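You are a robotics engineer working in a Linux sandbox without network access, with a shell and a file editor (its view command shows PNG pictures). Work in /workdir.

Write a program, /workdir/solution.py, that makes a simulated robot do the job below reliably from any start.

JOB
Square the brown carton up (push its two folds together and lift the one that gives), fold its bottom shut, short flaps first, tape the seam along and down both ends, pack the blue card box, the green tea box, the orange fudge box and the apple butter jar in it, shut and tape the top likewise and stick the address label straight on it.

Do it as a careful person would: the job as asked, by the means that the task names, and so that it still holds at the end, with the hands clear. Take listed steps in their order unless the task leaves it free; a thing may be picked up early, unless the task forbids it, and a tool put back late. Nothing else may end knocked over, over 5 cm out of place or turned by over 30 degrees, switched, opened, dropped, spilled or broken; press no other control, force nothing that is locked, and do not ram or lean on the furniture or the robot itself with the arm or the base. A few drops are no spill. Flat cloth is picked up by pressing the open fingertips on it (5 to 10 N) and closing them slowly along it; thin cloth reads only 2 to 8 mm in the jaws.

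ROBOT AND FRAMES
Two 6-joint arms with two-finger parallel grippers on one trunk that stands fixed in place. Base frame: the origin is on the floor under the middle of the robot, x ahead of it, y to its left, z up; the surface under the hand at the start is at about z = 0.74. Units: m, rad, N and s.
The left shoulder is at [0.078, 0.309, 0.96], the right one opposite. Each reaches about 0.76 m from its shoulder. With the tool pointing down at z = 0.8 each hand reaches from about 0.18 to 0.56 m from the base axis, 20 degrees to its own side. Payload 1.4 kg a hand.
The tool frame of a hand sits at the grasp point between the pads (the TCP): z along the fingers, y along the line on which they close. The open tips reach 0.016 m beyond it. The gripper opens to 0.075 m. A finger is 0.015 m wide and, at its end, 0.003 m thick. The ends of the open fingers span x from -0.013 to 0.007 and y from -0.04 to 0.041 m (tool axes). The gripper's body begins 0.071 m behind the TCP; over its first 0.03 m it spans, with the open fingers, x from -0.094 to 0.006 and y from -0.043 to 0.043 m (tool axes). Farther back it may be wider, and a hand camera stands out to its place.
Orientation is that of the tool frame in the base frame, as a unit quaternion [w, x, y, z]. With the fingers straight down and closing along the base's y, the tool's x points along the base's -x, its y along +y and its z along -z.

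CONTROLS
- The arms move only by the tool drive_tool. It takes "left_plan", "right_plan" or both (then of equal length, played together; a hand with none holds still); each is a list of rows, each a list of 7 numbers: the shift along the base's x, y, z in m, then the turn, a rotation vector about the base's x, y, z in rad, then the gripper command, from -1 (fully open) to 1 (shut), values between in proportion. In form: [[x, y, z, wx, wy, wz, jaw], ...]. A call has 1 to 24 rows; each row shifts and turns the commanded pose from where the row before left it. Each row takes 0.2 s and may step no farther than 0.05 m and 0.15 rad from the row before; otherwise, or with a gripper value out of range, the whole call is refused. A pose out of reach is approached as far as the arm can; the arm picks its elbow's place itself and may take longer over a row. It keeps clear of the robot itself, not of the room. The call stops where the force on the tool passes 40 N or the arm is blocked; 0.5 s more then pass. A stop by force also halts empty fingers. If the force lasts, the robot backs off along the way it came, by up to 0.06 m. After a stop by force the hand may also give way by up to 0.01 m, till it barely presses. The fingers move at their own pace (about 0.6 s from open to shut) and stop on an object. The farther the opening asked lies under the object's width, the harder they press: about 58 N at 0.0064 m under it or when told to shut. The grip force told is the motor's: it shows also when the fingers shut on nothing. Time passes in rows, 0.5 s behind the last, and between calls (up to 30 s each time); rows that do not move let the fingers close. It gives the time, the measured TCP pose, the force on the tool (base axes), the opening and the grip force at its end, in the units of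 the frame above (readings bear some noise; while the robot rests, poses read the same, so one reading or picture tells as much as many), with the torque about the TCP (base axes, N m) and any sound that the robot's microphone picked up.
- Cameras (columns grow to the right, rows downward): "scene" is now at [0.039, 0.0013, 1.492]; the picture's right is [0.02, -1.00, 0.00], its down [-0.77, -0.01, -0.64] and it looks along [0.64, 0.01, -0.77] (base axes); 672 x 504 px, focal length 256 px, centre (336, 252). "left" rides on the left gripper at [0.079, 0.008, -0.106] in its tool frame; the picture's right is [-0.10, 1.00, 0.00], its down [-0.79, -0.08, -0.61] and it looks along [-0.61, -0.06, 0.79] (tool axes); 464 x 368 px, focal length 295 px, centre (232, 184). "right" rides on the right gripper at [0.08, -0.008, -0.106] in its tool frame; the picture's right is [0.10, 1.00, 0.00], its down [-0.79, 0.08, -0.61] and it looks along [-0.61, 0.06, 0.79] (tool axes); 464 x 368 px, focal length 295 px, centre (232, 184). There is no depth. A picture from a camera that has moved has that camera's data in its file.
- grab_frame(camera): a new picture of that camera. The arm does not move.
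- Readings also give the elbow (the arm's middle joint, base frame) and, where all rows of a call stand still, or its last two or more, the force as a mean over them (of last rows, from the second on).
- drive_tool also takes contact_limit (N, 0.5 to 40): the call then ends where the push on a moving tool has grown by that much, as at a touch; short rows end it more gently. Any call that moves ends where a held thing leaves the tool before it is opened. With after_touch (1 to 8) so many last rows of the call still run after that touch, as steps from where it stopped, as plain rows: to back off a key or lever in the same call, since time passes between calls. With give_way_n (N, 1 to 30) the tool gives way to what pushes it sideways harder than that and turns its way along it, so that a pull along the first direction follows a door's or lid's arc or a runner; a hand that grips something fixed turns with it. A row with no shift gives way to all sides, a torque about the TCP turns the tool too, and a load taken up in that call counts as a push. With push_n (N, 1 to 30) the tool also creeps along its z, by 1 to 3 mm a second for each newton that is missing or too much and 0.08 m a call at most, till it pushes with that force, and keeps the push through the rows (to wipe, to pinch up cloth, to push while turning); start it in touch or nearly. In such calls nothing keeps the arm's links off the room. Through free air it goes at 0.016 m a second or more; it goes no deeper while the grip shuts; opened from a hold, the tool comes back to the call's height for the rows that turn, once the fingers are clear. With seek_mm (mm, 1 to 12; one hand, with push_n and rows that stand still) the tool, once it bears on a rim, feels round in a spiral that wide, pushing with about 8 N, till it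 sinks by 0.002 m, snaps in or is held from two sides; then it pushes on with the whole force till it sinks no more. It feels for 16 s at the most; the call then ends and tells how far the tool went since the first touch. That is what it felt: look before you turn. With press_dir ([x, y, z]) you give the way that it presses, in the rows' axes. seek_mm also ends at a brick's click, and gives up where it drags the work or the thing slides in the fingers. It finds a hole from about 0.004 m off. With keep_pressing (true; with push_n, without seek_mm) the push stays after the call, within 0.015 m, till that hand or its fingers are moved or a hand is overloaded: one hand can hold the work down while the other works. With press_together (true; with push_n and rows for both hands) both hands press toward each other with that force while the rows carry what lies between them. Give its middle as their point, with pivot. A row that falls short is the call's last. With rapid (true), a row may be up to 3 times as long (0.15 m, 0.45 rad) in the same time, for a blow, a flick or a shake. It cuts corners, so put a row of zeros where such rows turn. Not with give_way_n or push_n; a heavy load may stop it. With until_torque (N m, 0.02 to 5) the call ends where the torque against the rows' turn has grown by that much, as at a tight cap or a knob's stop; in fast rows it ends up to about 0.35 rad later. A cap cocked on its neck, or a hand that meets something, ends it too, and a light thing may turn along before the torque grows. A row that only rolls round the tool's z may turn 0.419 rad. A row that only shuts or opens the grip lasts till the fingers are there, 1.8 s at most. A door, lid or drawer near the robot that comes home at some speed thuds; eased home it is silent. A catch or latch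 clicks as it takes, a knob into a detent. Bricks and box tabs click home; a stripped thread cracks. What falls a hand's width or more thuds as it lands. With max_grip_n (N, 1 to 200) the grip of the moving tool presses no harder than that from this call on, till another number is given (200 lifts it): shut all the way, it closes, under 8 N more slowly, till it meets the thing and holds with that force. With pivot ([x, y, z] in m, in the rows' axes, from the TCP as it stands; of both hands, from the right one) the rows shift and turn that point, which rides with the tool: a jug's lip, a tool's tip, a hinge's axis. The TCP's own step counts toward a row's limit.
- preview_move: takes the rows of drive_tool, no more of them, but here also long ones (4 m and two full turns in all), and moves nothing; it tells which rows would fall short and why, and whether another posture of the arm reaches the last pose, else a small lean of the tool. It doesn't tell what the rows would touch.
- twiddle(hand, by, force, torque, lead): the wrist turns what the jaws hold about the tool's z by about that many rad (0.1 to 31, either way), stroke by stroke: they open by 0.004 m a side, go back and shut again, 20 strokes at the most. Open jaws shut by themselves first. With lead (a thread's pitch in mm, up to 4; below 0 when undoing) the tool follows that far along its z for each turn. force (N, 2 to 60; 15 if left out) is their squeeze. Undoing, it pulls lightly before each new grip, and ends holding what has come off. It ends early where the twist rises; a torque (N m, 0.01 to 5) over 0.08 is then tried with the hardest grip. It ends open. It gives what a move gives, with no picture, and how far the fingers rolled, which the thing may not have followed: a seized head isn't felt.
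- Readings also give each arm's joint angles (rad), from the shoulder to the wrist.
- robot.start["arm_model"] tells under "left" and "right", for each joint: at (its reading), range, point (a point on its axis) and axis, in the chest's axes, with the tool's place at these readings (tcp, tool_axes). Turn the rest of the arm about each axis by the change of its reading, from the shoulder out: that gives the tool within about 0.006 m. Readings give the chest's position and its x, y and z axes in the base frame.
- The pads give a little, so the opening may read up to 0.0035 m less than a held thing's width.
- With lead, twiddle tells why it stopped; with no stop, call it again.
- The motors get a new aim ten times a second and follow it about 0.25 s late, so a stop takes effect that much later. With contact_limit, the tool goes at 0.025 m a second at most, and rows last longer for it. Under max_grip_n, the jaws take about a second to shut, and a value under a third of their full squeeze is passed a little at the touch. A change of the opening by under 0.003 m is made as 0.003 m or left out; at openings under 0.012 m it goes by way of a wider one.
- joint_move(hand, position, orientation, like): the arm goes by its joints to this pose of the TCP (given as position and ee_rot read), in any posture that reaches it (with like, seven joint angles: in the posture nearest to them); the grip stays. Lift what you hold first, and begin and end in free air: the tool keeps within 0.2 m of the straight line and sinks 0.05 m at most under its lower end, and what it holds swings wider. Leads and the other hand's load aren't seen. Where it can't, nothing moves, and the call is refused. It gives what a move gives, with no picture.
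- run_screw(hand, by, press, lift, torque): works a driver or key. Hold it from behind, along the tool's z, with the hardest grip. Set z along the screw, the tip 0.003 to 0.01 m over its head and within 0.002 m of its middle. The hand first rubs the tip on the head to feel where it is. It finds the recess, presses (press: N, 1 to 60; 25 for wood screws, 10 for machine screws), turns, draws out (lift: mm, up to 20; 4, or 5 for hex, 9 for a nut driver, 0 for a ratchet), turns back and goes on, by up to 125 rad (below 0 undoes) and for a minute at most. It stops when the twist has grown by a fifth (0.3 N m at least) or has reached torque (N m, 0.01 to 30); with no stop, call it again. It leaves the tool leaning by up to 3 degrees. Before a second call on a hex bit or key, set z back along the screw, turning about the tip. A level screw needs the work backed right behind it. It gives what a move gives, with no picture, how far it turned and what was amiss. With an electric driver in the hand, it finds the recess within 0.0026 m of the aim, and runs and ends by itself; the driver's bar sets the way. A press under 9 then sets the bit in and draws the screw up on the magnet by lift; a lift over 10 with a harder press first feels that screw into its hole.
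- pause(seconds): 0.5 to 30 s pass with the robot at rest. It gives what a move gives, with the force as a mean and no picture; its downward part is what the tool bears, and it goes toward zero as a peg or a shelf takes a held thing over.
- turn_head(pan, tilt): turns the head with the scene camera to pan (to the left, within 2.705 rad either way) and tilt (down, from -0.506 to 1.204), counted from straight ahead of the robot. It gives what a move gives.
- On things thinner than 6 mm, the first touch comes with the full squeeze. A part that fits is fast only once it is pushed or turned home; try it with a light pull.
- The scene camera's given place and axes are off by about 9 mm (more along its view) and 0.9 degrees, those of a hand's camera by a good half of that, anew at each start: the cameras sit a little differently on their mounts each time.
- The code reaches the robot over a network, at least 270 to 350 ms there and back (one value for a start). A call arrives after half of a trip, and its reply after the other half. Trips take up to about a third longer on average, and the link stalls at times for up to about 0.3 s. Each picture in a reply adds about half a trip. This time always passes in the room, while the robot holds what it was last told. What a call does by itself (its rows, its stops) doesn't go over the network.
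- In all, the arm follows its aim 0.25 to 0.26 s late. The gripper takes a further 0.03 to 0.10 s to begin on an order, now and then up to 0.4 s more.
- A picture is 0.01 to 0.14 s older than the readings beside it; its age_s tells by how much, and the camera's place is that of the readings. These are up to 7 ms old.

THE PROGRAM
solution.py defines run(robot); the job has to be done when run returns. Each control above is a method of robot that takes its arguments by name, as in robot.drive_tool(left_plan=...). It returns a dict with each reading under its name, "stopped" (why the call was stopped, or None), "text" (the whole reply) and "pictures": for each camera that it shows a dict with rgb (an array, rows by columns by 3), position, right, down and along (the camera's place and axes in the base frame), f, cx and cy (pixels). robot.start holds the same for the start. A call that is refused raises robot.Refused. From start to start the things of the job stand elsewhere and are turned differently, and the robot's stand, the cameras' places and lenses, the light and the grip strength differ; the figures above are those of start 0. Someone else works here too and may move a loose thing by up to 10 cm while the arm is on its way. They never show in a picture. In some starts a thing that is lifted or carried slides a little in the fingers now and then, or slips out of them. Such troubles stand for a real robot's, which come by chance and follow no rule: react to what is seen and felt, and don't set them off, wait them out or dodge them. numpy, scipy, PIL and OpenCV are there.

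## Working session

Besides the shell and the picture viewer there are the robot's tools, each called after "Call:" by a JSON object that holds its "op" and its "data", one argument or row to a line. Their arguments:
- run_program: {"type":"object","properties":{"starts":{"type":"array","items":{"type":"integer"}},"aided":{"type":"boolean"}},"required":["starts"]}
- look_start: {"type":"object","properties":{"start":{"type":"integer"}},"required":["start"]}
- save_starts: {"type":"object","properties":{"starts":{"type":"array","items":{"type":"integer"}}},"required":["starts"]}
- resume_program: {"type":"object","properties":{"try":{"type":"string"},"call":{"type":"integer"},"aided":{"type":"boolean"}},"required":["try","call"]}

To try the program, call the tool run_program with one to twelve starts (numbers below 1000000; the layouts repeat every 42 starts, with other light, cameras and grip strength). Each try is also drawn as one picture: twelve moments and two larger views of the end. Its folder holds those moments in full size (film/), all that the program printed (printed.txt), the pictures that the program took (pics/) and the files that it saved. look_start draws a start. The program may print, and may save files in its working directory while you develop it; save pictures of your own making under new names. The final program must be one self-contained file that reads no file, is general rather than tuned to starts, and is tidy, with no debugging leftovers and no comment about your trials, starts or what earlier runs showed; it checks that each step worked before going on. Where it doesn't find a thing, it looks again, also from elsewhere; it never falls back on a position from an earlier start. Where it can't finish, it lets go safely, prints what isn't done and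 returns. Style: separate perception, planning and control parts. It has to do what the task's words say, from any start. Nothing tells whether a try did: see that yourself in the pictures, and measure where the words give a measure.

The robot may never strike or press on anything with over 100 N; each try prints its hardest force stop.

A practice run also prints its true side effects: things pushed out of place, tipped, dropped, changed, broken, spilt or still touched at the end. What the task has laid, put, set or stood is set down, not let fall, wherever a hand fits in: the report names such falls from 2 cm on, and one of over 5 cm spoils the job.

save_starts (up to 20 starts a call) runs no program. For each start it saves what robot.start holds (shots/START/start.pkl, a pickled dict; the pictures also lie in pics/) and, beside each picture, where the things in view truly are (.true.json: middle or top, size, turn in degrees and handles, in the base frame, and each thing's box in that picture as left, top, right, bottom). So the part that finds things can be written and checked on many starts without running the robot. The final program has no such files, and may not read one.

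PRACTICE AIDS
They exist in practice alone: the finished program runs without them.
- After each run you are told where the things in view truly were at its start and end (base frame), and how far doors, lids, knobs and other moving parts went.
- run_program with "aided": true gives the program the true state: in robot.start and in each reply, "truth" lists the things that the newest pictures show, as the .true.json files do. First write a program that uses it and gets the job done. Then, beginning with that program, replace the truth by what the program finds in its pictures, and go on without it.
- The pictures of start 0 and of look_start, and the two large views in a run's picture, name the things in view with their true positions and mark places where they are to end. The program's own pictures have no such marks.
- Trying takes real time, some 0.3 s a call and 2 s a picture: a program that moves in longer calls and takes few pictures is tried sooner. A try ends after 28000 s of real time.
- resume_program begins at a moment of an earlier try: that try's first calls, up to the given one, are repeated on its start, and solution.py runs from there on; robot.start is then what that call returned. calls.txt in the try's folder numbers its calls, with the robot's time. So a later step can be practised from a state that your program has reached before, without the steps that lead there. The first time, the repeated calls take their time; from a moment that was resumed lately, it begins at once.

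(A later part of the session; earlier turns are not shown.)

```bash
cd /workdir && sed -n 255,505p src/60_scripts.py
```

```text
    def left(angle, clear=0.004, force=1.0, outside=0.012, extra=NIL):
        lever = np.interp(angle, (0, 90), (0.062, 0.047))
        points, pushes = flap_keys(TO_LEFT, carton.left, angle, lever, Carton.WIDE / 2 + outside - HOLD_GAP, clear, force)
        turn = Rz(askew) @ tilted(0, -60 - (last - 60) * ramp(angle, 0, 90), -90)
        return room.beside(*beside), Path(LEFT, points, turn, HOLD_GAP, pushes + extra, (0.003, -HOLD_GAP / 2, 0.016)).within(rim)
    angles = np.linspace(-6, 90, 11)
    plan = choose((askew / 7) ** 2 + (70 - last) / 4, left(V(-6, -6), V(0.045, 0.015)), left(angles),
                  left(V(102), force=0, outside=0.005, extra=downward(15)))

    lean, inward, upright, roll = choices((15, 30, 45), (45, 32, 20), (8, 18), (90, 70, 50))
    shared = room.touching(boxes[6]).beside(plan.paths[2])

    def right(angle, clear=0.005, force=1.0, shift=NIL):
        share = np.interp(angle, (0, 90, 140), (0, 0.6, 1))
        lever = np.interp(angle, (100, 150), (0.055, 0.062))
        points, pushes = flap_keys(TO_RIGHT, 24, angle, lever, share * (upright - 8) / 500, clear, force)
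        turn = tilted(lean + (upright - lean) * share, inward + (10 - inward) * ramp(angle, 30, 140), roll)
        return shared, Path(RIGHT, points + shift, turn, 0, pushes).within(rim)
    return plan + choose((lean / 60) ** 2 + ((45 - inward) / 25) ** 2 + ((90 - roll) / 50) ** 2,
                         right(V(10, 10), V(0.025, 0.012), 0, shift=np.outer((0.04, 0), UP)),
                         right(angles[2:]),
                         right(np.arange(100, 157, 8)),
                         right(V(145, 125, 100, 80, 70), V(0.005, 0.005, 0.005, 0.005, 0.03), 0))


def plan_near_flap(carton, room, *beside):
    """The right hand folds the near flap and stays astride its edge.

    An unbent flap is pushed in line with the left hand, lest the carton spin; a bent one is pressed down clear of it.
    """
    left_by, last = choices((0, 10, -10, -20), (33, 27, 40))
    boxes, bent = replace(carton, far=0).boxes(), carton.near >= 45
    shared = room.touching(*boxes[:4], boxes[6]).beside(*beside)

    def phase(angle, clear=0.003, force=1.0, extra=NIL, shift=NIL):
        lever = np.interp(angle, (30, 90), (0.063, 0.05))
        points, pushes = flap_keys(NEAR, carton.near, angle, lever, 0.01 if bent else 0.075, clear, force)
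        turn = Rz(left_by) @ tilted(45 - (45 - last) * ramp(angle, 10, 80), 0, 90)
        return shared, Path(RIGHT, points + shift, turn, OPEN, pushes + extra, (0, -OPEN / 2, 0.016)).within(carton.rim)
    return choose((left_by / 12) ** 2 + abs(last - 33) / 10,
                  phase(V(-6, -6), V(0.035, 0.015), shift=np.outer((0.04, 0), UP)),
                  phase(LONG_ARC),
                  phase(V(90), 0.002, 0, downward(14 * bent)),
                  phase(V(90, 90), V(0.01, 0.05), 0, shift=np.outer((0.005, 0.03), NEAR)))


def plan_long_flaps(carton, room, *beside):
    """While the right hand holds the near flap, the left folds the far one, pushing toward it, and holds both."""
    plan = plan_near_flap(carton, room, *beside)
    askew, left_by = choices((0, -15, 15, -30), (-48, -40, -56))
    shared = room.touching(*carton.boxes()[:4]).beside(plan.paths[2])

    def phase(angle, clear=0.003, force=1.0, extra=NIL):
        points, pushes = flap_keys(FAR, carton.far, angle, np.interp(angle, (45, 90), (0.055, 0.057)), 0.06, clear, force)
        return shared, Path(LEFT, points, Rz(askew) @ tilted(0, left_by, -90), HOLD_GAP,
                            pushes + 0.35 * pushes[..., :1] * TO_LEFT + extra, (0, HOLD_GAP / 2, 0.016)).within(carton.rim)
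    plan += choose((askew / 20) ** 2 + ((left_by + 48) / 12) ** 2,
                   phase(V(-6), 0.01), phase(LONG_ARC), phase(V(90), 0.002, 0, downward(17)))
    hold = plan.paths[-1]
    plan.paths[-1] = replace(hold, points=hold.tcp() + hold.turns @ TIP, spot=TIP)
    return plan


def plan_holding(carton, room):
    """The left hand presses down the long flaps, which may have sprung back."""
    askew, left_by = choices((0, -15, 15, -30), (-48, -40, -56))
    path = Path(LEFT, vectors(-0.002, 0.06, V(0.085, 0.05, 0.002, 0.002)), Rz(askew) @ tilted(0, left_by, -90), HOLD_GAP,
                downward([0, 0, 0, 17])).within(carton.rim)
    return choose((askew / 20) ** 2 + ((left_by + 48) / 12) ** 2, (room.touching(*carton.boxes()[:4]), path))


GUN_GRASP = Frame(V(-0.197, 0.0325, Gun.MIDDLE - 0.004), tilted(8, 0, 180))
GUN_GAP = 0.062


def in_hand(thing, grasp):
    """Points of a thing in the frame of the tool that has it by the given grasp."""
    return grasp.local(thing.frame.local(thing.points(0.06)))


def grasping(arm, frame, grasp, gap, *rises):
    """The tool at a grasp of the thing with the given frame, raised by each of the heights."""
    return Path(arm, grasp.origin, grasp.axes, gap, spot=NIL).within(frame).shifted(np.outer(rises, UP))


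def plan_gun_lift(gun, room):
    """Take the gun by its handle, as it is held for taping."""
    grasp = Frame(GUN_GRASP.origin[None, None], GUN_GRASP.axes)
    held = in_hand(gun, GUN_GRASP)
    return choose([0], (room.touching(*gun.boxes()[1:]), grasping(RIGHT, gun.frame, grasp, GUN_GAP, 0.09, 0)),
                  (room, replace(grasping(RIGHT, gun.frame, grasp, 0, 0.02, 0.1), held=held)))


def plan_gun_slide(gun, target, room):
    """Slide the gun along the table by its handle."""
    roll, lean = choices((0, 180), (10, 22, 35))
    grasp = Frame(GUN_GRASP.origin + vectors(-0.03 * (roll == 0), 0, 0), tilted(lean, 0, roll))
    frames = gun.toward(target, np.linspace(0, 1, 9))
    return (choose((lean / 30) ** 2, (room.touching(*gun.boxes()[1:]), grasping(RIGHT, gun.frame, grasp, GUN_GAP, 0.09, 0)),
                   (room, grasping(RIGHT, frames, grasp, 0, 0.002)),
                   (room, grasping(RIGHT, target.frame, grasp, GUN_GAP, 0, 0.09)))
            + sweep(room, frames.place(gun.frame.local(gun.points(0.03))[:, None])[:, 1:]))


def plan_gun_pull(gun, room):
    """Reach over the handle of a gun that is too far off and draw it nearer."""
    lean, askew = choices((20, 30, 40, 50), (0, -15, 15))
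    handle = gun.handle().at(0.03, 0, 0)
    side = -np.sign(gun.frame.local(RIGHT.root)[1])
    turn = Rz(heading(handle - RIGHT.root) + askew) @ tilted(lean)
    across = side * (0.012 + sind(lean) / cosd(lean) * V(-0.01, 0.024, 0.024, 0.024, -0.01)
                     + V(0.014, 0.014, -0.05, -0.038, -0.038))
    path = Path(RIGHT, handle + gun.frame.along(0, across, V(0.045, -0.008, -0.008, -0.008, 0.045)), turn)
    return choose((lean / 30) ** 2 + (askew / 20) ** 2, (room.touching(*gun.boxes()), path[:, :2]), (room, path[:, 2:]))


def plan_taping(carton, grasp, room):
    """Roll the tape up the right wall, along the seam and down the left wall, where it is cut."""
    rim, top = carton.rim, replace(carton, near=90, right=90, far=90, left=90).boxes()[:8]
    wall = Carton.LONG / 2 + 0.015
    upright = np.array([(0, 0, -1), (0, -1, 0), (-1, 0, 0)], float)
    held = in_hand(Gun(0, 0, 0), grasp)
    room = room.touching(*top)
    lowest, = choices((45, 48, 55))

    def phase(*keys):
        y, z, share, sideways, down = np.array(keys, float).T
        turn = Rx((lowest - 92) * share + 2) @ upright @ grasp.axes
        return room, Path(RIGHT, vectors(0, y, z), turn, 0, vectors(0, sideways, -down),
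                          grasp.local(Gun.MIDDLE * UP), held).within(rim)
    plan = choose((lowest - 45) / 2,
                  phase((-wall - 0.035, 0.03, 0, 0, 0), (-wall - 0.03, -0.05, 0, 0, 0), (-wall - 0.008, -0.053, 0, 0, 0)),
                  phase(*[(-wall, -0.053, 0, 1.5, 0)] * 2),
                  phase((-wall, -0.053, 0, 6, 0), (-wall, -0.011, 0, 6, 0)),
                  phase((-wall - 0.004, -0.008, 0, 0, 0), (-wall - 0.004, 0.012, 0, 0, 0), (-0.118, 0.02, 0, 0, 0),
                        (-0.105, 0.02, 0, 0, 0)),
                  phase((-0.105, 0.014, 0, 0, 6), (-0.03, 0.014, 0.05, 0, 6)),
                  phase((0.08, 0.014, 0.8, 0, 6), (0.098, 0.014, 0.8, 0, 6), (0.098, 0.014, 0.8, 0, 1.5)),
                  phase((0.1, 0.018, 0.8, 0, 0), (0.122, 0.018, 0.85, 0, 0), (wall + 0.006, 0.005, 0.9, 0, 0),
                        (wall + 0.006, -0.008, 1, 0, 0)),
                  phase((wall, -0.008, 1, -6.5, 0), (wall, -0.05, 1, -6.5, 0), (wall, -0.05, 0.65, -5, 0)),
                  phase((wall + 0.015, -0.04, 0.8, 0, 0), (wall + 0.015, 0.05, 0.6, 0, 0), (-0.12, 0.06, 0, 0, 0)))

    toward, tilt, roll, y = choices((45, 30, 60), (45, 58, 70), range(0, 360, 30), (0.05, 0.075))
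    press = Path(LEFT, vectors(0.06, y, V(0.035, 0.008, 0.002)), Rz(toward) @ tilted(-tilt, 0, roll), 0,
                 downward([0, 0, 20])).within(rim)
    gun = plan.paths[4][-1:] + plan.paths[5][:1]
    return plan + choose(20 * (y - 0.05) + ((tilt - 45) / 20) ** 2, (room.beside(gun.divided([4]), *plan.paths[6:]), press))


def good_grasp(good, spin, lean, left=0.0, deepest=0.022):
    depth = min(good.size[2] - 0.004, deepest) - 0.03 * np.abs(sind(left)) * (good.size[2] < 0.03)
    turn = Rz(spin) @ tilted(lean, left)
    return Frame(vectors(0, 0, good.size[2] - depth) - turn @ TIP, turn)


def with_held(plan, good):
    """The plan of taking a good and carrying it, with the good in the hand on its middle paths."""
    take = plan.paths[0]
    held = Frame(take.tcp()[-1], take.turns[-1]).local(good.points(0.03))
    plan.paths[1:-1] = [replace(path, held=held) for path in plan.paths[1:-1]]
    return plan


def plan_move(arm, good, target, room):
    """Take a good across its width and set it down elsewhere. Jaws that come askew turn it square."""
    leans = (0, 15, 30, 45, 55, -15, -30, -45)
    spin, lean, askew, left = (choices(range(0, 360, 30), leans, [0], [0]) if good.round
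                               else choices((0, 180), leans, (0, -18, 18), (0, -8, 8)))
    meeting, grasp = good_grasp(good, spin + askew, lean, left), good_grasp(good, spin, lean, left)
    gap = min(OPEN, good.size[1] + 0.024)
    plan = choose((lean / 30) ** 2 + (askew / 12) ** 2 + (left / 6) ** 2,
                  (room, grasping(arm, good.frame, meeting, gap, 0.07, 0)),
                  (room, grasping(arm, good.frame, meeting, 0, 0.07)),
                  (room, grasping(arm, target.frame, grasp, 0, 0.07, 0)),
                  (room, grasping(arm, target.frame, grasp, gap, 0, 0.07)))
    return with_held(plan, good) + sweep(room, target.points())


# The goods go into two stacks, which leave room for the right short flap to be bent inward.
# For each: how far beyond the seam its middle is, how much the hand leans, and what it lies on.
STOWAGE = {'blue card box': (0.04, 20, None), 'green tea box': (-0.032, 0, None),
           'orange fudge box': (-0.032, 0, 'green tea box'), 'apple butter jar': (0.042, 16, 'blue card box')}
PACKING_DEPTH = 0.014


def plan_stowing(good, carton, room):
    """The right hand, which fits the carton only lengthwise, enters at the middle and goes over to a wall."""
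    across, lean, under = STOWAGE[good.name]
    floor = 0.008 + sum(below.size[2] for below in GOODS if below.name == under) + good.size[1] / 2 * sind(lean)
    over = Carton.WALL + Carton.FLAP + 0.025 - floor
    grasp = good_grasp(good, 0, 0, deepest=PACKING_DEPTH)
    more, = choices((0, 6, 12, 18))

    def phase(gap, shares, rises):
        leans = lean * np.interp(rises, (0.07, over), (1, 0.4)) + more * ramp(rises, 0.03, over)
        frames = carton.frame.child(vectors(across * shares, 0.01, floor + rises), Ry(-leans) @ Rz(-90))
        return room, grasping(RIGHT, frames, grasp, gap, 0)
    return choose((more / 12) ** 2, phase(0, V(0.3, 0.4, 1, 1), V(over, 0.07, 0.03, 0)),
                  phase(good.size[1] + 0.01, V(1, 1, 0.4, 0.3) - V(0, 0.01, 0, 0) * lean, V(0, 0.025, 0.07, over)))


def plan_packing(good, carton, room):
    """Take a good from the table and stow it."""
    spin, = choices(range(0, 360, 30) if good.round else (0, 180))
    grasp, outside = good_grasp(good, spin, 0, deepest=PACKING_DEPTH), room.holding(*carton.boxes())
    plan = choose(0 * spin, (outside, grasping(RIGHT, good.frame, grasp, min(OPEN, good.size[1] + 0.024), 0.07, 0)),
                  (outside, grasping(RIGHT, good.frame, grasp, 0, 0.07)))
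    return with_held(plan + plan_stowing(good, carton, room), good)


def plan_labelling(feeder, carton, room):
    """The left hand draws the label off and lays it beside the seam; the right holds it while the left lets go."""
    rim, top = carton.rim.child(V(0, 0, Carton.CARD / 2)), carton.boxes()
    askew, roll, half, lean = choices((0, 15, -15, 30, -30, 45), (-90, 90), (-1, 1), (78, 68, 58))
    hold = vectors(-LABEL[0] / 2 + 0.016, 0.018 * sind(askew) * 2, 0)

    def at_feeder(gap, back, up):
        turn = Rz(-askew) @ tilted(lean, 0, roll)
        points = hold + vectors(-np.array(back) * cosd(askew), np.array(back) * sind(askew), up)
        return room.holding(*top).touching(feeder.boxes()[0]), Path(LEFT, points, turn, gap).within(feeder.label())

    def at_carton(gap, back, up):
        label = rim.child(vectors(0.032 * half, 0.008, 0), Rz(-90))
        points = hold + vectors(-np.array(back) * cosd(askew), np.array(back) * sind(askew), up)
        return (room.holding(feeder.boxes()[0]).touching(*top),
                Path(LEFT, points, Rz(-askew) @ tilted(68, 0, roll), gap).within(label))
    plan = choose((askew / 15) ** 2 + (roll > 0) / 2 + ((78 - lean) / 10) ** 2,
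                  at_feeder(0.026, (0.05, 0.036, 0), (0.03, 0, 0)),
                  at_feeder(0, (0.01, 0.03, 0.05, 0.05), (0.003, 0.013, 0.043, 0.11)),
                  at_carton(0, (-0.014, -0.014, -0.008, -0.003, 0), (0.11, 0.068, 0.04, 0.02, 0.007)),
                  at_carton(0.009, (0, 0.03, 0.06), (0.011, 0.014, 0.06)))
    laid = plan.paths[2][-1:]
    spot = rim.at(np.sign(rim.local(laid.points[0])[0]) * 0.032, -0.025, 0)
    return plan + plan_dabs([spot], room.holding(feeder.boxes()[0]).touching(*top).beside(laid))


def plan_dabs(spots, room):
    """The right hand's shut fingers press on one spot after another; rubbing would drag the carton along."""
    lean, left, roll = choices((15, 30, 40, -30), (0, 15), (0, 45, 90, -45, -90))
    points = np.concatenate([spot + np.outer((0.018, 0.002, 0, 0, 0.002, 0.018), UP) for spot in spots])
    points[[0, -1], 2] += 0.025
    path = Path(RIGHT, points, tilted(lean, left, roll), 0, downward(np.tile((0, 0, 7, 8, 0, 0), len(spots))))
    return choose((lean / 60) ** 2, (room, path))


def plan_smoothing(label, carton, room):
    """Press the label down all over, from its middle outward."""
    along, across = np.repeat((-0.015, -0.045, 0.015, 0.045), 2), 0.022 * V(1, -1, -1, 1, 1, -1, -1, 1)
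    return plan_dabs(label.frame.at(across, along, Carton.WALL + Carton.CARD), room.touching(*carton.boxes()))
```

```bash
cd /workdir && cat src/40_perception.py
```

```text
# ======================================================================================
# Perception
# ======================================================================================

def ramp(values, zero, one):
    return np.clip((values - zero) / (one - zero), 0, 1)


def filled(likeness):
    """The likeness with the print on its patches taken as part of them."""
    patches = cv2.morphologyEx(np.uint8(likeness > 0.5), cv2.MORPH_CLOSE, np.ones((3, 3)))
    cv2.drawContours(patches, cv2.findContours(patches, cv2.RETR_EXTERNAL, cv2.CHAIN_APPROX_SIMPLE)[0], -1, 1, -1)
    return np.maximum(likeness, cv2.erode(patches, np.ones((3, 3))))


@dataclass
class Camera(Frame):
    focal: float
    centre: np.ndarray

    @staticmethod
    def of(picture):
        return Camera(V(*picture['position']), np.c_[picture['right'], picture['down'], picture['along']],
                      picture['f'], V(picture['cx'], picture['cy']) - 0.5)

    def adjusted(self, errors):
        """The camera shifted and turned in its own axes."""
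        return replace(self, origin=self.place(errors[:3]), axes=self.axes @ turn_of(errors[3:6]))

    def project(self, points):
        local = self.local(points)
        return self.centre + self.focal * local[..., :2] / np.maximum(local[..., 2:], 0.02)

    def ground(self, pixels, z=TABLE_Z):
        u, v = np.moveaxis((pixels - self.centre) / self.focal, -1, 0)
        rays = self.along(u, v, 1)
        return self.origin + rays * ((z - self.origin[2]) / np.minimum(rays[..., 2:], -1e-3))


class View(Camera):
    """One picture, with its camera and with its colours told relative to the table's."""

    def __init__(self, camera, rgb):
        super().__init__(camera.origin, camera.axes, camera.focal, camera.centre)
        rgb = np.asarray(rgb, np.float32)
        self.shape = rgb.shape[:2]
        self.hidden = np.zeros(self.shape, bool)
        sample = rgb[self.mask([BASE.box((0.3, -0.6, TABLE_Z), (0.6, 0.35, TABLE_Z)).corners()])]
        sample = sample if len(sample) > 500 else rgb.reshape(-1, 3)
        pale = sample[sample.max(1) < 1.4 * sample.min(1) + 2]
        pale = pale if len(pale) > 100 else sample
        self.tone = rgb / np.median(pale[pale.mean(1) >= np.percentile(pale.mean(1), 50)], 0)
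        self.light = self.tone.mean(2)
        self.tint = -np.diff(np.log(self.tone + 0.03))

    def pixels(self, points):
        """Rows and columns in which the points are seen."""
        u, v = np.moveaxis(np.clip(self.project(points) + 0.5, 0, V(*self.shape[::-1]) - 1).astype(int), -1, 0)
        return v, u

    def draw(self, canvas, hulls, value=1, corner=0, zoom=1):
        for hull in hulls:
            pixels = np.clip((self.project(hull) - corner + 0.5) * zoom - 0.5, -9000, 9000)
            cv2.fillConvexPoly(canvas, cv2.convexHull(np.int32(np.round(pixels * 16))), value, shift=4)

    def mask(self, hulls, grow=0, dots=np.empty((0, 3))):
        canvas = np.zeros(self.shape, np.uint8)
        self.draw(canvas, hulls)
        canvas[self.pixels(dots)] = 1
        return (cv2.dilate if grow >= 0 else cv2.erode)(canvas, np.ones((2 * abs(grow) + 1,) * 2)) > 0

    def hide(self, centres, radii):
        """Mark what the given balls of the robot cover as not seen. Nothing on the robot is red."""
        canvas = np.zeros(self.shape, np.uint8)
        rim = np.c_[disc(1, 0)[:, :2], np.zeros(16)] @ self.axes.T
        self.draw(canvas, [centre + rim * (1.1 * radius + 0.007) for centre, radius in zip(centres, radii)
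                           if (centre - self.origin) @ self.axes[:, 2] > radius + 0.03])
        red = cv2.morphologyEx(np.uint8(self.red() > 0.5), cv2.MORPH_OPEN, np.ones((5, 5)))
        self.hidden |= cv2.morphologyEx(canvas, cv2.MORPH_CLOSE, np.ones((7, 7))) > red

    def brown(self):
        return ramp(self.tint.sum(-1), 0.1, 0.32)

    def dark(self):
        """Black, or a dark bluish grey, but not a shadow."""
        bluish = ramp(self.light, 0.7, 0.5) * ramp(self.tint.sum(-1), -0.02, -0.1)
        return np.maximum(ramp(self.light, 0.38, 0.26), bluish) * ramp(length(self.tint), 0.45, 0.3)

    def pale(self):
        return ramp(length(self.tint), 0.2, 0.1) * ramp(self.light, 0.4, 0.6)

    def red(self):
        return ramp(self.tint[..., 0] - np.abs(self.tint[..., 1]), 0.08, 0.26)

    def tinted(self, tint, spread, least):
        """How much each pixel has the hue of a tint, and at least the given share of its strength."""
        tint = V(*tint)
        share = self.tint @ tint / np.dot(tint, tint)
        askew = length(self.tint - share[..., None] * tint) / length(tint)
        return (ramp(share, least - 0.12, least + 0.12)
                * ramp(askew / np.maximum(share, 0.3), spread + 0.1, spread - 0.1))

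    def plain(self):
        """Where the picture is bright and of one colour for some way round."""
        smooth, window = cv2.GaussianBlur(np.float32(self.tone), (0, 0), 1.2), np.ones((19, 19))
        spread = (cv2.dilate(smooth, window) - cv2.erode(smooth, window)).max(-1)
        return (spread < 0.3 * self.light) & (self.light > 0.4) & ~self.hidden

    def blobs(self, likeness, z, smallest):
        """Places on a level of the patches that are alike, the largest first."""
        found = cv2.morphologyEx(np.uint8((likeness > 0.5) & ~self.hidden), cv2.MORPH_CLOSE, np.ones((3, 3)))
        _, _, stats, centres = cv2.connectedComponentsWithStats(found)
        places = self.ground(centres[1:], z)
        areas = stats[1:, cv2.CC_STAT_AREA] * (length(places - self.origin) / self.focal) ** 2
        return [places[i] for i in np.argsort(-areas) if areas[i] > smallest]


class Fit:
    """Fits the outline of a thing to evidence that is 1 on it, -1 off it and 0 where unknown."""

    def __init__(self, view, evidence, things, margin=0.05):
        self.view = view
        points = np.vstack([hull for thing in things for hull in thing.hulls()])
        pixels = view.project(points)
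        pad = margin * view.focal / length(points.mean(0) - view.origin)
        size = V(*view.shape[::-1])
        self.corner = np.clip(pixels.min(0) - pad, 0, size - 2).astype(int)
        (u0, v0), (u1, v1) = self.corner, np.clip(pixels.max(0) + pad, self.corner + 2, size).astype(int)
        self.zoom = int(np.clip(500 / max(u1 - u0, v1 - v0), 1, 5))
        crop = cv2.GaussianBlur(np.float32(np.where(view.hidden, 0, evidence)[v0:v1, u0:u1]), (0, 0), 0.9)
        self.evidence = cv2.resize(crop, None, fx=self.zoom, fy=self.zoom, interpolation=cv2.INTER_LINEAR)

    def outline(self, thing):
        canvas = np.zeros(self.evidence.shape, np.uint8)
        self.view.draw(canvas, thing.hulls(), 1, self.corner, self.zoom)
        self.view.draw(canvas, thing.holes(), 0, self.corner, self.zoom)
        return canvas

    def score(self, thing):
        """Evidence within the outline, in pixels."""
        canvas = self.outline(thing)
        return cv2.mean(self.evidence, canvas)[0] * cv2.countNonZero(canvas) / self.zoom ** 2

    def quality(self, thing):
        """Mean evidence within the outline, and the share of a band round it that speaks against it."""
        canvas = self.outline(thing)
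        inner, outer = (cv2.dilate(canvas, np.ones((2 * n * self.zoom + 1,) * 2)) for n in (1, 4))
        return cv2.mean(self.evidence, canvas)[0], cv2.mean(np.maximum(self.evidence, 0), outer - inner)[0]

    def refine(self, guesses, steps, keep=3, stiffness=0.0, rounds=5):
        """Climb from the best guesses by steps in the named fields, which halve each round."""
        names, sizes = list(steps), V(*steps.values())
        random = np.random.default_rng(0)
        results = []
        for guess in sorted(guesses, key=self.score, reverse=True)[:keep]:
            start = V(*[getattr(guess, name) for name in names])

            def varied(offset):
                thing = replace(guess, **dict(zip(names, start + offset * sizes)))
                return thing.recentred(guess.yaw) if isinstance(thing, Gun) else thing

            def merit(offset):
                return self.score(varied(offset)) - np.sum(stiffness * offset ** 2)
            best = np.zeros(len(names))
            top = merit(best)
            for scale in 0.5 ** np.arange(rounds):
                for _ in range(12):
                    before = top
                    mixed = random.normal(size=(len(names), len(names))) / np.sqrt(len(names))
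                    for move in np.vstack([np.eye(len(names)), mixed]) * scale:
                        for trial in (best + move, best - move):
                            if (value := merit(trial)) > top:
                                best, top = trial, value
                                break
                    if top < before + 0.05:
                        break
            results.append((top, varied(best)))
        return max(results, key=lambda result: result[0])[1]


PLACE = dict(x=0.008, y=0.008, yaw=6)


def find_table(view):
    guesses = [Table(x, y, 0) for x in np.arange(0.1, 0.4, 0.05) for y in np.arange(-0.5, 0.2, 0.05)]
    fit = Fit(view, 2 * filled(view.pale()) - 1, guesses)
    table = fit.refine(guesses, dict(x=0.02, y=0.02, yaw=2), keep=1, rounds=4)
    return table if fit.quality(table)[0] > 0.2 else None


def find_leaflet(view, table):
    evidence = np.where(view.mask(table.hulls(), 1), 0, 2 * filled(view.pale() * (view.light > 0.65)) - 1)
    guesses = [Leaflet(x, y, 0) for x in np.arange(0.45, 0.85, 0.03) for y in np.arange(-0.6, 0.3, 0.04)]
    leaflet = Fit(view, evidence, guesses).refine(guesses, PLACE)
    fit = Fit(view, evidence, [leaflet])
    leaflet = fit.refine([leaflet], PLACE)
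    return leaflet if fit.quality(leaflet)[0] > 0.1 else None


def brown_print(view, leaflet):
    """Points of the leaflet that look like card."""
    a, b, d = leaflet.hulls()[0][[0, 1, 2]]
    up, across = np.meshgrid(np.linspace(0, 1, 100), np.linspace(0, 1, 140))
    points = a + np.outer(up, b - a) + np.outer(across, d - a)
    return points[view.brown()[view.pixels(points)] > 0.3]


def likeness(view, thing):
    """How much each pixel looks like a good, the feeder or the gun."""
    if isinstance(thing, Good):
        return filled(view.tinted(thing.tint, *thing.tolerance))
    return view.dark() if isinstance(thing, Feeder) else filled(view.red())


def guesses_at(thing, place):
    """Ways in which a thing can lie so that a patch of its colour is at the place."""
    if isinstance(thing, Good):
        yaws, offsets = [0] if thing.round else range(0, 180, 15), [NIL]
    elif isinstance(thing, Feeder):
        yaws, offsets = range(-75, 76, 15), [V(x, y, 0) for x in (-0.015, 0, 0.015) for y in (-0.015, 0, 0.015)]
    else:
        yaws, offsets = range(-90, 91, 15), [Gun.ROLL, Gun(0, 0, 0).handle().origin * (1, 1, 0)]
    return [replace(thing, x=x, y=y, yaw=yaw) for yaw in yaws for offset in offsets
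            for x, y, _ in [place - Rz(yaw) @ offset]]


def find_thing(view, thing, allowed):
    """The best fit of a good, the feeder or the gun at the patches that have its colour."""
    alike = likeness(view, thing)
    height = 0.8 * thing.points()[:, 2].max() + 0.2 * TABLE_Z
    found = []
    for place in [p for p in view.blobs(alike, height, 4e-4) if allowed(p)][:4]:
        guesses = guesses_at(thing, place)
        fit = Fit(view, 2 * alike - 1, guesses)
        best = fit.refine(guesses, PLACE)
        inside, around = fit.quality(best)
        if allowed(best.points().mean(0)):
            found.append((inside - 2 * around, best))
    quality, best = max(found, key=lambda pair: pair[0], default=(0, None))
    return best if quality > 0.2 else None


def carton_evidence(view, scene):
    """Brown speaks for the carton only in front of what is pale, since floors and goods can be brown too."""
    evidence = 2 * view.brown() - 1
    others = [box.corners() for thing in scene.things(scene.leaflet, scene.carton) for box in thing.boxes()]
    sure = (view.mask(scene.table.hulls() + scene.leaflet.hulls(), -1)
            & ~view.mask(others, 1, scene.brown_print))
    return np.where(sure, evidence, np.minimum(evidence, 0))


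def fit_carton(view, evidence, shape, free):
    """The carton in one shape, near its place or else anywhere, and the merit of that fit."""
    anywhere = [replace(shape, x=x, y=y, yaw=yaw) for x in np.arange(0.25, 0.62, 0.04)
                for y in np.arange(-0.4, 0.12, 0.04) for yaw in range(-40, 61, 20)]
    for guesses in ([shape], anywhere):
        carton = Fit(view, evidence, guesses, 0.12).refine(guesses, dict(x=0.02, y=0.02, yaw=10), rounds=3)
        fit = Fit(view, evidence, [carton])
        carton = fit.refine([carton], {**PLACE, **free})
        inside, around = fit.quality(carton)
        if inside > 0.3 and around < 0.08:
            return carton, fit.score(carton)
    return None, 0


def find_carton(view, scene, shapes, free):
    """The best fit in any of the shapes. An open box lies or stands in one outline; lying, it is dark in front."""
    def merit(fit):
        carton, score = fit
        if carton and carton.tail_shut and not carton.standing:
            opening, whole = view.mask([carton.mouth()]), view.mask(carton.hulls())
            score *= 1.32 - 0.4 * view.light[opening].mean() / view.light[whole].mean()
        return score
    evidence = carton_evidence(view, scene)
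    return max((fit_carton(view, evidence, shape, free) for shape in shapes), key=merit)[0]


def has_moved(view, scene, thing, most=0.014):
    """Whether what can be seen of a thing speaks against its being where it was."""
    evidence = carton_evidence(view, scene) if isinstance(thing, Carton) else 2 * likeness(view, thing) - 1
    glare = view.tone.max(2) > 1.15
    fit = Fit(view, np.where(glare, np.maximum(evidence, 0), evidence), [thing])
    area = cv2.countNonZero(fit.outline(thing)) / fit.zoom ** 2
    refit = fit.refine([thing], PLACE, stiffness=0.004 * area, rounds=3)
    return fit.quality(thing)[0] < -0.15 or length(refit.points() - thing.points()).max() > most


def find_held_gun(view, before, gun):
    """How the gun sits in the hand, from what has changed since a view without it."""
    change = ramp(length(view.tint - before.tint) + 0.6 * np.abs(view.light - before.light), 0.15, 0.4)
    fit = Fit(view, np.where(before.hidden, 0, 2 * change - 1), [gun])
    gun = fit.refine([gun], dict(slid=0.005, tipped=3), stiffness=3)
    return gun if fit.quality(gun)[0] > 0.2 else None


def is_shut(view, carton):
    """Whether the far flap is down: else the dark inside shows beyond the near one."""
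    near, far = (view.light[view.mask([carton.rim.box((x - 0.03, -0.1, 0), (x + 0.03, 0.1, 0)).corners()]) & ~view.hidden]
                 for x in (-0.04, 0.04))
    return min(len(near), len(far)) > 20 and np.percentile(far, 20) > 0.6 * np.median(near)


def is_taped(view, carton):
    """Whether the seam and the left wall below it are more orange than the card beside them."""
    along = np.r_[np.linspace(-0.1, 0.1, 12), [Carton.LONG / 2] * 2][:, None]
    heights = np.r_[[Carton.CARD / 2] * 12, -0.013, -0.03][:, None]
    seam, card = (view.tint.sum(-1)[view.pixels(carton.rim.at(V(-across, across), along, heights))]
                  for across in (0.011, 0.052))
    return (seam.mean(1) > np.median(card) + 0.25).all()


def is_packed(view, good, carton):
    """Whether a good is seen in the carton. Card in deep shade looks as warm as some of them."""
    alike = view.tinted(good.tint, *good.tolerance) * ((view.light > 0.24) | (view.tint[..., 0] < 0))
    alike = cv2.blur(alike, (9, 9))
    return any((np.abs(carton.frame.local(place)[:2]) < V(Carton.WIDE, Carton.LONG) / 2).all()
               for place in view.blobs(alike, TABLE_Z + 0.04, 5e-4))


def is_loaded(view, feeder):
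    """Whether the label lies on the feeder."""
    top = feeder.frame.box((-0.05, -0.03, Feeder.HEIGHT), (0.025, 0.03, Feeder.HEIGHT)).corners()
    seen = view.mask([top]) & ~view.hidden
    return seen.sum() > 30 and view.dark()[seen].mean() < 0.5


def find_label(view, carton):
    """The label on the carton's top, if it is there."""
    evidence = 2 * filled((1 - view.brown()) * view.mask([carton.panels()[:4, 2]], -2)) - 1
    guesses = [Label(*carton.frame.at(across, along, 0)[:2], carton.yaw + askew) for askew in (-20, 0, 20)
               for across in (-0.035, 0, 0.035) for along in (-0.04, 0, 0.04)]
    fit = Fit(view, evidence, guesses)
    label = fit.refine(guesses, PLACE)
    return label if fit.quality(label)[0] > 0.4 else None


def find_fingertip(view, empty, pose, reach):
    """Pixel of the shut fingers' tip, within reach of where it should be, against a view without them."""
    zoom, radius = 5, 9
    expected = view.project(pose.place(TIP))
    corner, size = np.round(expected).astype(int) - radius - reach, 2 * (radius + reach) + 1
    if corner.min() < 0 or (corner + size > view.shape[::-1]).any():
        return None
    window = np.s_[corner[1]:corner[1] + size, corner[0]:corner[0] + size]
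    now, before = view.tone[window], empty.tone[window]
    hulls = [pose.place(hull) for hull in SHUT_FINGERS]
    beside = ~view.mask(hulls, 2)[window]
    change = np.float32(length(now - before * np.median(now[beside] / (before[beside] + 1e-3), 0)))
    cover = ramp(change / np.maximum(cv2.dilate(change, np.ones((7, 7))), 0.2), 0.15, 0.7)
    cover = cv2.resize(np.float32(cover), None, fx=zoom, fy=zoom, interpolation=cv2.INTER_LINEAR)
    shape = np.zeros(cover.shape, np.uint8)
    view.draw(shape, hulls, 1, corner, zoom)
    margin = reach * zoom
    shape = cv2.GaussianBlur(np.float32(shape), (0, 0), 0.6 * zoom)[margin:-margin, margin:-margin]
    middle = len(shape) // 2
    weight = cv2.circle(np.zeros_like(shape), (middle, middle), middle, 1, -1)
    misfit, _, shift, _ = cv2.minMaxLoc(cv2.matchTemplate(cover, shape, cv2.TM_SQDIFF, mask=weight))
    shift = (V(*shift) - margin) / zoom
    good = misfit < 0.25 * (shape * weight).sum() and np.abs(shift).max() < reach
    return expected + shift if good else None


class Calibration:
    """Errors of the scene camera's mount and of the arms, from fingertips seen in pictures.

    The unknowns are of unit spread. With the tool straight down in front of its shoulder, an arm's
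    TCP is nearly where it is read, whatever the errors of its joints.
    """

    MOUNT = np.r_[0.006, 0.006, 0.009, np.radians([0.6] * 3)]
    ZEROS = np.radians([0.4, 0.15, 0.15, 2.4, 1.2, 2.7])
    PLACE, NOISE = 0.0015, 0.55
    AHEAD = V(0.0035, 0, 0.0015)        # a raised fingertip shows so far beyond where the arm's model has it

    def __init__(self):
        self.unknowns, self.covariance = np.zeros(24), np.eye(24)
        self.sightings = []
        self.levers = {}
        for arm in ARMS:
            arm.errors = np.zeros(9)
            self.levers[arm] = arm.jacobian(arm.solve(V(0.33, 0.3 * arm.side, 0.95), DOWN)[0], NIL)

    def camera(self, camera, unknowns=None):
        return camera.adjusted(self.MOUNT * (self.unknowns if unknowns is None else unknowns)[:6])

    def errors(self, arm, unknowns):
        own = unknowns[6:15] if arm is LEFT else unknowns[15:]
        zeros = self.ZEROS * own[:6]
        return np.r_[zeros, self.PLACE * own[6:] - zeros @ self.levers[arm]]

    def pixel(self, unknowns, camera, arm, joints):
        tcp, turn = arm.chain(joints, self.errors(arm, unknowns))[:2]
        return self.camera(camera, unknowns).project(tcp + turn @ TIP + self.AHEAD)

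    def doubt(self, *sighting):
        """Covariance of the pixel at which a fingertip should be seen."""
        centre = self.pixel(self.unknowns, *sighting)
        slopes = np.stack([self.pixel(self.unknowns + step, *sighting) - centre
                           for step in 0.01 * np.eye(24)], -1) / 0.01
        return slopes @ self.covariance @ np.swapaxes(slopes, -1, -2) + self.NOISE ** 2 * np.eye(2)

    def add(self, pixel, *sighting):
        self.sightings.append((pixel, sighting))

        def residuals(unknowns):
            misses = np.ravel([self.pixel(unknowns, *seen) - at for at, seen in self.sightings])
            return np.r_[unknowns, 2.5 * np.arcsinh(misses / self.NOISE / 2.5)]
        solution = least_squares(residuals, self.unknowns)
        self.unknowns, self.covariance = solution.x, np.linalg.inv(solution.jac.T @ solution.jac)
        for arm in ARMS:
            arm.errors = self.errors(arm, self.unknowns)
```

```bash
cd /workdir && cat e_job.py dv.py t_rol2.py trc.py; ls runs/100_start69
```

```text
import builtins
def print(*a,**k):
    s=' '.join(map(str,a)); open('log.txt','a').write(s+'\n')
    if PEEK or FINE or s[0] not in ' #': builtins.print(*(['@%d'%ROBOT.n] if s[0] not in ' #' else []),s[:700])
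class DevEye(Eye):
    def thing(s,thing,view=None):
        try: seen=Eye.thing(s,thing,view)
        except Setback: seen=None
        t=true_thing(ROBOT.truth,thing)
        if t and (seen is None or seen.apart(t)>.006 or abs(wrapped(seen.yaw-t.yaw,180))>4 and not getattr(t,'round',0)): print(' ~',thing.name[:5],diff(seen,t))
        if seen is None and not(ORACLE and t): raise Setback('not seen')
        return t if ORACLE and t else seen
    def carton(s,shapes,view=None,**free):
        try: seen=Eye.carton(s,shapes,view,**free)
        except Setback: seen=None
        t,e=true_carton(ROBOT.truth,replace(shapes[0],shear=seen.shear) if seen and free else shapes[0])
        if t: print(' C',brief(t),'res%.0f'%(e*1000) if e>.004 else '','~',diff(seen,t),'s%.0f'%seen.shear if seen and free else '')
        if seen is None and not(ORACLE and t): raise Setback('not seen')
        if ORACLE and t:
            like=seen if seen and seen.standing==t.standing else shapes[0]
            s.scene.carton=replace(like,x=t.x,y=t.y,yaw=t.yaw,standing=t.standing,shear=t.shear if free else like.shear)
        return s.scene.carton
    def confirm(s,thing,arm=None):
        try: Eye.confirm(s,thing,arm); moved=False
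        except Setback: moved=True
        t,e=true_carton(ROBOT.truth,thing) if isinstance(thing,Carton) else (true_thing(ROBOT.truth,thing),0)
        if moved or t and t.apart(thing)>.006: print(' c',ROBOT.n,thing.name[:6],'MOVED' if moved else '',diff(t,thing),'res%.0f'%(e*1000) if e>.004 else '')
        if (moved if not(ORACLE and t) else t.apart(thing)>.014): raise Setback('moved')
    def gun_grasp(s,before):
        g=Eye.gun_grasp(s,before); print(' grasp',(g.origin-GUN_GRASP.origin)[0]*1000//1,np.degrees(turn_between(GUN_GRASP.axes,g.axes)[1])//1); return g
def peek(d,tag,arms):
    ROBOT.grab_frame(camera='scene'); S=ROBOT.job.scene; t,e=true_carton(ROBOT.truth,S.carton); W=S.carton.frame.axes
    o=' '.join(a.name[0]+str(np.int32(np.round(W.T@d.error(a)*1000))).replace(' ',',').replace(',,',',').replace(',,',',').replace('[,','[') for a in arms)
    print('  ',ROBOT.n,tag,o,(brief(t) if e<.012 else TILT) if t else '','res%.0f'%(e*1000) if t and .012>e>.004 else '',*extra(d),*[f'{k}x{n}' for k,n in d.heard.items() if k]); 
def extra(d):
    T=ROBOT.truth; S=ROBOT.job.scene; rim=S.carton.rim
    if d.load[RIGHT] and 'red tape gun' in T and d.key[RIGHT].spot[0]>.1:
        t=T['red tape gun']; G=d.pose(RIGHT).axes@GUN_GRASP.axes.T; v=V(*t['centre'])-t['handles'][0]; a=G@V(.0935,.017,0); G=turn_of(np.cross(a,v)/length(a)/length(v))@G
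        c=true_carton(T,S.carton)[0]; rim=c.rim if c else rim; p=rim.local(V(*t['centre'])+G@V(.1405,-.0495,0))
        yield 'roller %d,%d,%d'%tuple(p*1000)+' off %d,%d,%d'%tuple(1000*rim.axes.T@(rim.place(p)-d.where(RIGHT,d.key[RIGHT].spot)))
    if ROBOT.note.startswith('pack'):
        t=T.get(ROBOT.note[9:])
        if t: yield 'good %d,%d,%d'%tuple(1000*S.carton.frame.local(V(*t['centre'])))+' y%d t%d'%(wrapped(t['yaw']-S.carton.yaw-90,180),t['tilt'])
    if ROBOT.note.startswith('stick') and 'address label' in T:
        t=T['address label']; yield 'label %d,%d,%d'%tuple(1000*rim.local(V(*t['centre'])))+' y%d t%d'%(wrapped(t['yaw']-S.carton.yaw,180),t['tilt'])
def on(names): return any(ROBOT.note.startswith(k) for k in names.split(',') if k)
_follow,_command=Driver.follow,Driver.command
def follow(s,*paths,**k):
    import sys
    line=sys._getframe(1); s.inside=True
    try: _follow(s,*paths,**k)
    finally:
        s.inside=False
        if on(PEEK) and line.f_code.co_name!='relax': peek(s,([n for n,v in line.f_locals.items() if v is paths[0]]+['.'])[0],[p.arm for p in paths])
def command(s,paths,**k):
    _command(s,paths,**k)
    if on(FINE) and getattr(s,'inside',0): peek(s,'-',[p.arm for p in paths])
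Driver.follow,Driver.command=follow,command
class DevJob(Job):
    def attempt(s,name,step):
        if s.skip and name!=s.skip: return True
        s.skip=None; ROBOT.note=name; s.eye.latest=None; s.driver.reading.pop('pictures',0); s.driver.reading.pop('truth',0); s.driver.reading.pop('arm_model',0)
        ROBOT.checks[name]=(ROBOT.n,dumps((s,[a.errors for a in ARMS])))
        if name==STOP: raise KeyboardInterrupt
        print('#',name,ROBOT.n,'%.0fs'%ROBOT.last['time']); s.TRIES=TRIES
        return Job.attempt(s,name,step)
    def recover(s):
        if TRIES>1: Job.recover(s)
def run(robot):
    global ROBOT
    ROBOT=Dev(robot)
    if CHECK:
        job,errors=loads(base64.b64decode(CHECK[2])); job.skip=CHECK[0]
        for k,v in vars(DevJob(ROBOT)).items(): job.__dict__.setdefault(k,v)
        for k,v in vars(DevEye(job.driver)).items(): job.eye.__dict__.setdefault(k,v)
        job.driver.heard=Counter(); job.driver.__dict__.setdefault('bracing',None); ROBOT.job=job
        for a,e in zip(ARMS,errors): a.errors=e
        exec(FIX)
    else:
        job=DevJob(ROBOT); job.skip=None; job.eye=DevEye(job.driver)
    ROBOT.job=job
    try: job.run()
    except KeyboardInterrupt: pass
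    except Exception: print(traceback.format_exc()[-900:])
    ROBOT.save()
import pickle,glob,cv2,numpy as np
def logs(run,start='*'):
    for d in sorted(glob.glob(f'/workdir/runs/{run}_start{start}'),key=lambda d:int(d.split('start')[1])):
        try: L=pickle.load(open(d+'/log.pkl','rb'))
        except FileNotFoundError: continue
        for e in L: e['pic']['rgb']=cv2.imdecode(e['pic']['rgb'],1); e['T']={t['name']:t for t in e.get('truth') or []}
        yield int(d.split('start')[1]),L
def mont(ims,c,name='a'):
    ims=list(ims)
    while len(ims)%c: ims.append(ims[0]*0)
    cv2.imwrite(f'/workdir/v/{name}.png',np.vstack([np.hstack(ims[i:i+c]) for i in range(0,len(ims),c)])[...,::-1])
def pose(e,a):
    from core import Frame,V,Rotation
    w,x,y,z=e[a.name+'_ee_rot']; return Frame(V(*e[a.name+'_position']),Rotation.from_quat([x,y,z,w]).as_matrix())
def joints(e,a): return np.array(e[a.name+'_joint angles'])[[0,1,3,4,5,6]]
np.set_printoptions(precision=1,suppress=True,linewidth=200)
def view_of(e):
    """the view and state that the program had at a logged picture"""
    import core as c
    c.ROBOT=None; S=c.loads(e['state']); cam=c.Camera.of(e['pic']); C=c.Calibration(); C.unknowns=S['unknowns']
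    for a,x in zip(c.ARMS,S['errors']): a.errors=x
    if e['camera']=='scene':
        v=c.View(C.camera(cam),e['pic']['rgb']); v.hidden|=v.mask([c.PLATFORM.corners()],2)
        for a in c.ARMS: v.hide(*a.balls(joints(e,a),e[a.name+'_finger_gap']))
    else:
        a=c.LEFT if e['camera']=='left' else c.RIGHT; read=pose(e,a); true=c.Frame(*a.chain(joints(e,a))[:2])
        v=c.View(c.replace(cam,origin=true.place(read.local(cam.origin)),axes=true.axes@read.axes.T@cam.axes),e['pic']['rgb'])
        x,r=a.balls(joints(e,a),e[a.name+'_finger_gap']); v.hide(x[:len(c.HAND)-5],r[:len(c.HAND)-5]-.004)
    return v,S['scene']
def overlay(v,rgb,things,z=2,dim=True):
    im=cv2.resize(rgb,None,fx=z,fy=z,interpolation=cv2.INTER_CUBIC)
    if dim: m=cv2.resize(np.uint8(v.hidden),None,fx=z,fy=z)>0; im[m]=im[m]//2+np.uint8([0,0,60])
    for t,col in things:
        for h in (t.hulls() if t else []): cv2.polylines(im,[cv2.convexHull(np.int32((v.project(h)+.5)*z*16-8))],True,col,1,cv2.LINE_AA,4)
    return im
def check(run,step):
    """the job as it stood at a checkpoint"""
    import core as c
    c.ROBOT=None; c.DevJob=type('DevJob',(c.Job,),{}); c.DevEye=type('DevEye',(c.Eye,),{})
    C=pickle.load(open(sorted(glob.glob('/workdir/runs/%s*'%run))[-1]+'/checks.pkl','rb')); k,=[k for k in C if k.startswith(step)]
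    job,err=c.loads(C[k][1])
    for a,x in zip(c.ARMS,err): a.errors=x
    return job
"""t_rol2.py RUN START.. : roller (read) y,z in the rim's frame per call, from the last confirm picture of each taping"""
import core as c, dv, numpy as np, pickle, sys
from core import *
run=sys.argv[1]
for s in sys.argv[2:]:
    for st,L in dv.logs(run,s): pass
    K=pickle.load(open(f'runs/{run}_start{s}/calls.pkl','rb'))
    for e in L:
        if not e['note'].startswith('tape') or 'state' not in e: continue
        c.ROBOT=None; S=c.loads(e['state']); key=S['key'][RIGHT]
        if key.spot[0]<.1 or key.held is None: continue
        v,sc=dv.view_of(e); F=sc.carton.rim; p=F.local(key.points[0])
        if p[2]>-.04: continue
        t,_=true_carton(e['T'],sc.carton); o=[]
        for k in K:
            if e['n']-1<=k[0]<e['n']+int(__import__('os').environ.get('N',26)) and k[1]=='drive_tool':
                P=Frame(*RIGHT.chain(dv.joints(k[2],RIGHT))[:2]); r=F.local(P.place(key.spot))*1000; h=k[2].get('heard') or ''
                o.append('%d,%d%s'%(r[1],r[2],''.join(w[0] for w in h.upper().split(', ') if w)))
        T=e['T'].get('red tape gun'); off=''
        if T:
            P=Frame(*RIGHT.chain(dv.joints(e,RIGHT))[:2]); G=P.axes@GUN_GRASP.axes.T; vv=V(*T['centre'])-T['handles'][0]; a=G@V(.0935,.017,0); G=turn_of(np.cross(a,vv)/length(a)/length(vv))@G
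            off='true-read %d,%d,%d'%tuple(1000*(t.rim.local(V(*T['centre'])+G@V(.1405,-.0495,0))-F.local(P.place(key.spot))))
        print(s,e['note'][9:],e['n'],off,'|',*o)
"""trc.py RUN START lo hi : tips in the carton's frame (as last known) per call"""
import core as c, dv, numpy as np, pickle, sys
from core import *
run,s,lo,hi=sys.argv[1],*map(int,sys.argv[2:5]); arms=[a for a in ARMS if len(sys.argv)<6 or a.name[0] in sys.argv[5]]
for st,L in dv.logs(run,s): pass
for k in pickle.load(open(f'runs/{run}_start{s}/calls.pkl','rb')):
    if not lo<=k[0]<=hi: continue
    if k[1]=='grab_frame': print(k[0],'pic'); continue
    e=[e for e in L if e['n']<k[0] and 'state' in e][-1:] or L[:1]
    v,S=dv.view_of(e[-1]); F=S.carton.rim if S.carton.standing else S.carton.frame; o=[]
    for a in arms:
        q=dv.joints(k[2],a); P=Frame(*a.chain(q)[:2]); R=F.axes.T@P.axes; tip=F.local(P.place(TIP))
        o+=[a.name[0],'%d,%d,%d'%tuple(tip*1000),'z%d,%d,%d'%tuple(R[:,2]*100),'g%.0f'%(k[2][a.name+'_finger_gap']*1000),'F%d,%d,%d'%tuple(F.axes.T@k[2][a.name+'_force'])]
    print(k[0],*o,k[2].get('heard') or '',(k[2].get('stopped') or '')[:60])
calls.pkl
calls.txt
checks.pkl
film
film.png
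log.pkl
log.txt
pics
printed.txt
solution.py
```

```bash
cd /workdir && python build.py e_job.py ORACLE=False TRIES=4 >/dev/null; N=30 timeout 500 python t_rol2.py 100 66 68 69 70 71 74 75 77
```

```text
66 bottom 335 true-read 0,2,2 | -134,-56 -134,-56 -127,-50 -128,-51 -128,-51 -123,-51R -119,-43 -115,-26 -112,-11R -128,-8 -128,-9 -131,-7 -133,-1 -130,8 -124,17 -113,23 -105,19 -101,11R -102,10 -92,10R -76,10R -60,10 -46,10R -31,11R -31,11 -31,11 -31,11 -31,11 -31,11 -15,11R
68 bottom 390 true-read 4,-6,0 | -133,-57 -134,-55 -118,-53 -117,-53 -117,-53 -100,-54 -86,-41R -85,-23R -70,-16 -75,-15R -74,-16 -81,-12 -94,-12 -109,-8 -122,-6 -122,3 -119,11 -108,19 -97,21 -86,-3 -78,-38S -74,-36 -73,-30 -72,-27 -71,-26R -50,-26 -12,-34 1,-35 3,-36 3,-36
69 bottom 412 true-read 1,1,2 | -134,-56 -134,-55 -126,-52 -126,-53 -126,-53 -111,-52 -93,-44R -81,-26R -81,-12R -88,-12 -87,-11 -95,-8 -106,-10 -120,-9 -131,-7 -132,3 -129,11 -119,18 -106,23 -94,-4 -86,-39S -85,-34 -83,-29 -83,-27 -82,-25R -61,-25 -24,-29 -11,-31 -10,-31 -7,-32
70 bottom 351 true-read 0,0,2 | -133,-57 -135,-53 -125,-53 -125,-54 -125,-54 -119,-52 -115,-41R -113,-26R -112,-11 -124,-8 -124,-8 -126,-6 -132,0 -127,7 -122,15 -110,21 -102,20 -100,11R -98,10 -89,11 -72,11R -56,11R -43,11R -28,10R -28,10 -28,10 -28,10 -28,10 -27,10 -13,10R
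70 top 756 true-read 3,-1,-1 | -133,-58 -135,-54 -124,-51 -124,-51 -124,-51 -119,-52R -120,-41SR -119,-24R -120,-12R -125,-11 -125,-11 -130,-4 -127,0 -125,15 -121,24 -103,19 -101,14 -98,13R -88,12R -72,13 -57,13R -43,12R -27,13R -27,13 -27,13 -27,13 -27,13 -26,13 -11,13R 0,13
71 bottom 363 true-read 3,-1,0 | -136,-56 -134,-55 -123,-53 -123,-53 -123,-53 -117,-52 -112,-41 -109,-24R -107,-11R -120,-9 -120,-9 -124,-8 -126,-1 -126,9 -120,17 -109,24 -100,18 -100,14R -99,14 -85,15R -70,14 -54,14R -40,15R -26,14R -26,15 -25,14 -25,14 -25,14 -25,14 -9,14R
71 top 777 true-read 4,0,0 | -135,-57 -134,-53 -122,-53 -121,-54 -122,-54 -117,-53R -116,-41SR -116,-25R -117,-12R -123,-12 -122,-11 -127,-4 -125,0 -124,15 -113,21 -99,19 -97,13R -96,12 -86,11R -69,11 -55,12R -40,12R -25,12R -24,12 -24,12 -25,13 -24,12 -8,12R 3,12 16,12R
74 bottom 366 true-read 1,3,2 | -135,-51 -134,-52 -126,-53 -127,-52 -127,-52 -122,-53 -117,-41R -114,-25R -111,-11 -126,-7R -126,-7 -128,-5 -132,0 -129,9 -123,16 -113,23 -105,18 -102,11R -101,10 -88,10R -75,10 -57,9R -46,10R -30,10R -30,10 -30,10 -30,10 -30,10 -29,9 -14,9R
74 top 785 true-read 4,4,2 | -135,-53 -135,-53 -127,-51 -127,-51 -127,-51 -123,-52R -122,-42SR -123,-27R -122,-12R -129,-11 -127,-12 -133,-3 -131,0 -127,14 -120,22 -105,20 -100,11R -100,11 -90,11R -75,11 -59,10R -45,10R -31,10R -31,10 -30,10 -30,10 -30,10 -14,10R -1,9 10,10R
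75 bottom 364 true-read 0,3,2 | -135,-56 -134,-54 -126,-51 -125,-53 -126,-54 -113,-52 -108,-42R -93,-29R -89,-11R -94,-9 -94,-10 -103,-7 -116,-8 -128,-7 -129,0 -128,13 -118,20 -103,21 -94,-6 -94,-39S -93,-34 -92,-28 -91,-27R -72,-28 -59,-28 -21,-34 -8,-34 -7,-35 -5,-35 19,-42S
77 bottom 368 true-read 0,0,3 | -136,-56 -134,-54 -123,-51 -124,-51 -124,-51 -110,-54R -86,-47 -86,-22R -86,-12R -91,-11 -91,-11 -100,-7 -114,-8 -126,-8 -128,3 -126,12 -117,22 -104,20 -93,-5 -91,-36S -89,-31 -89,-29 -87,-28R -78,-28 -57,-28 -38,-32 -4,-33 -3,-34 -2,-34 -3,-35
```

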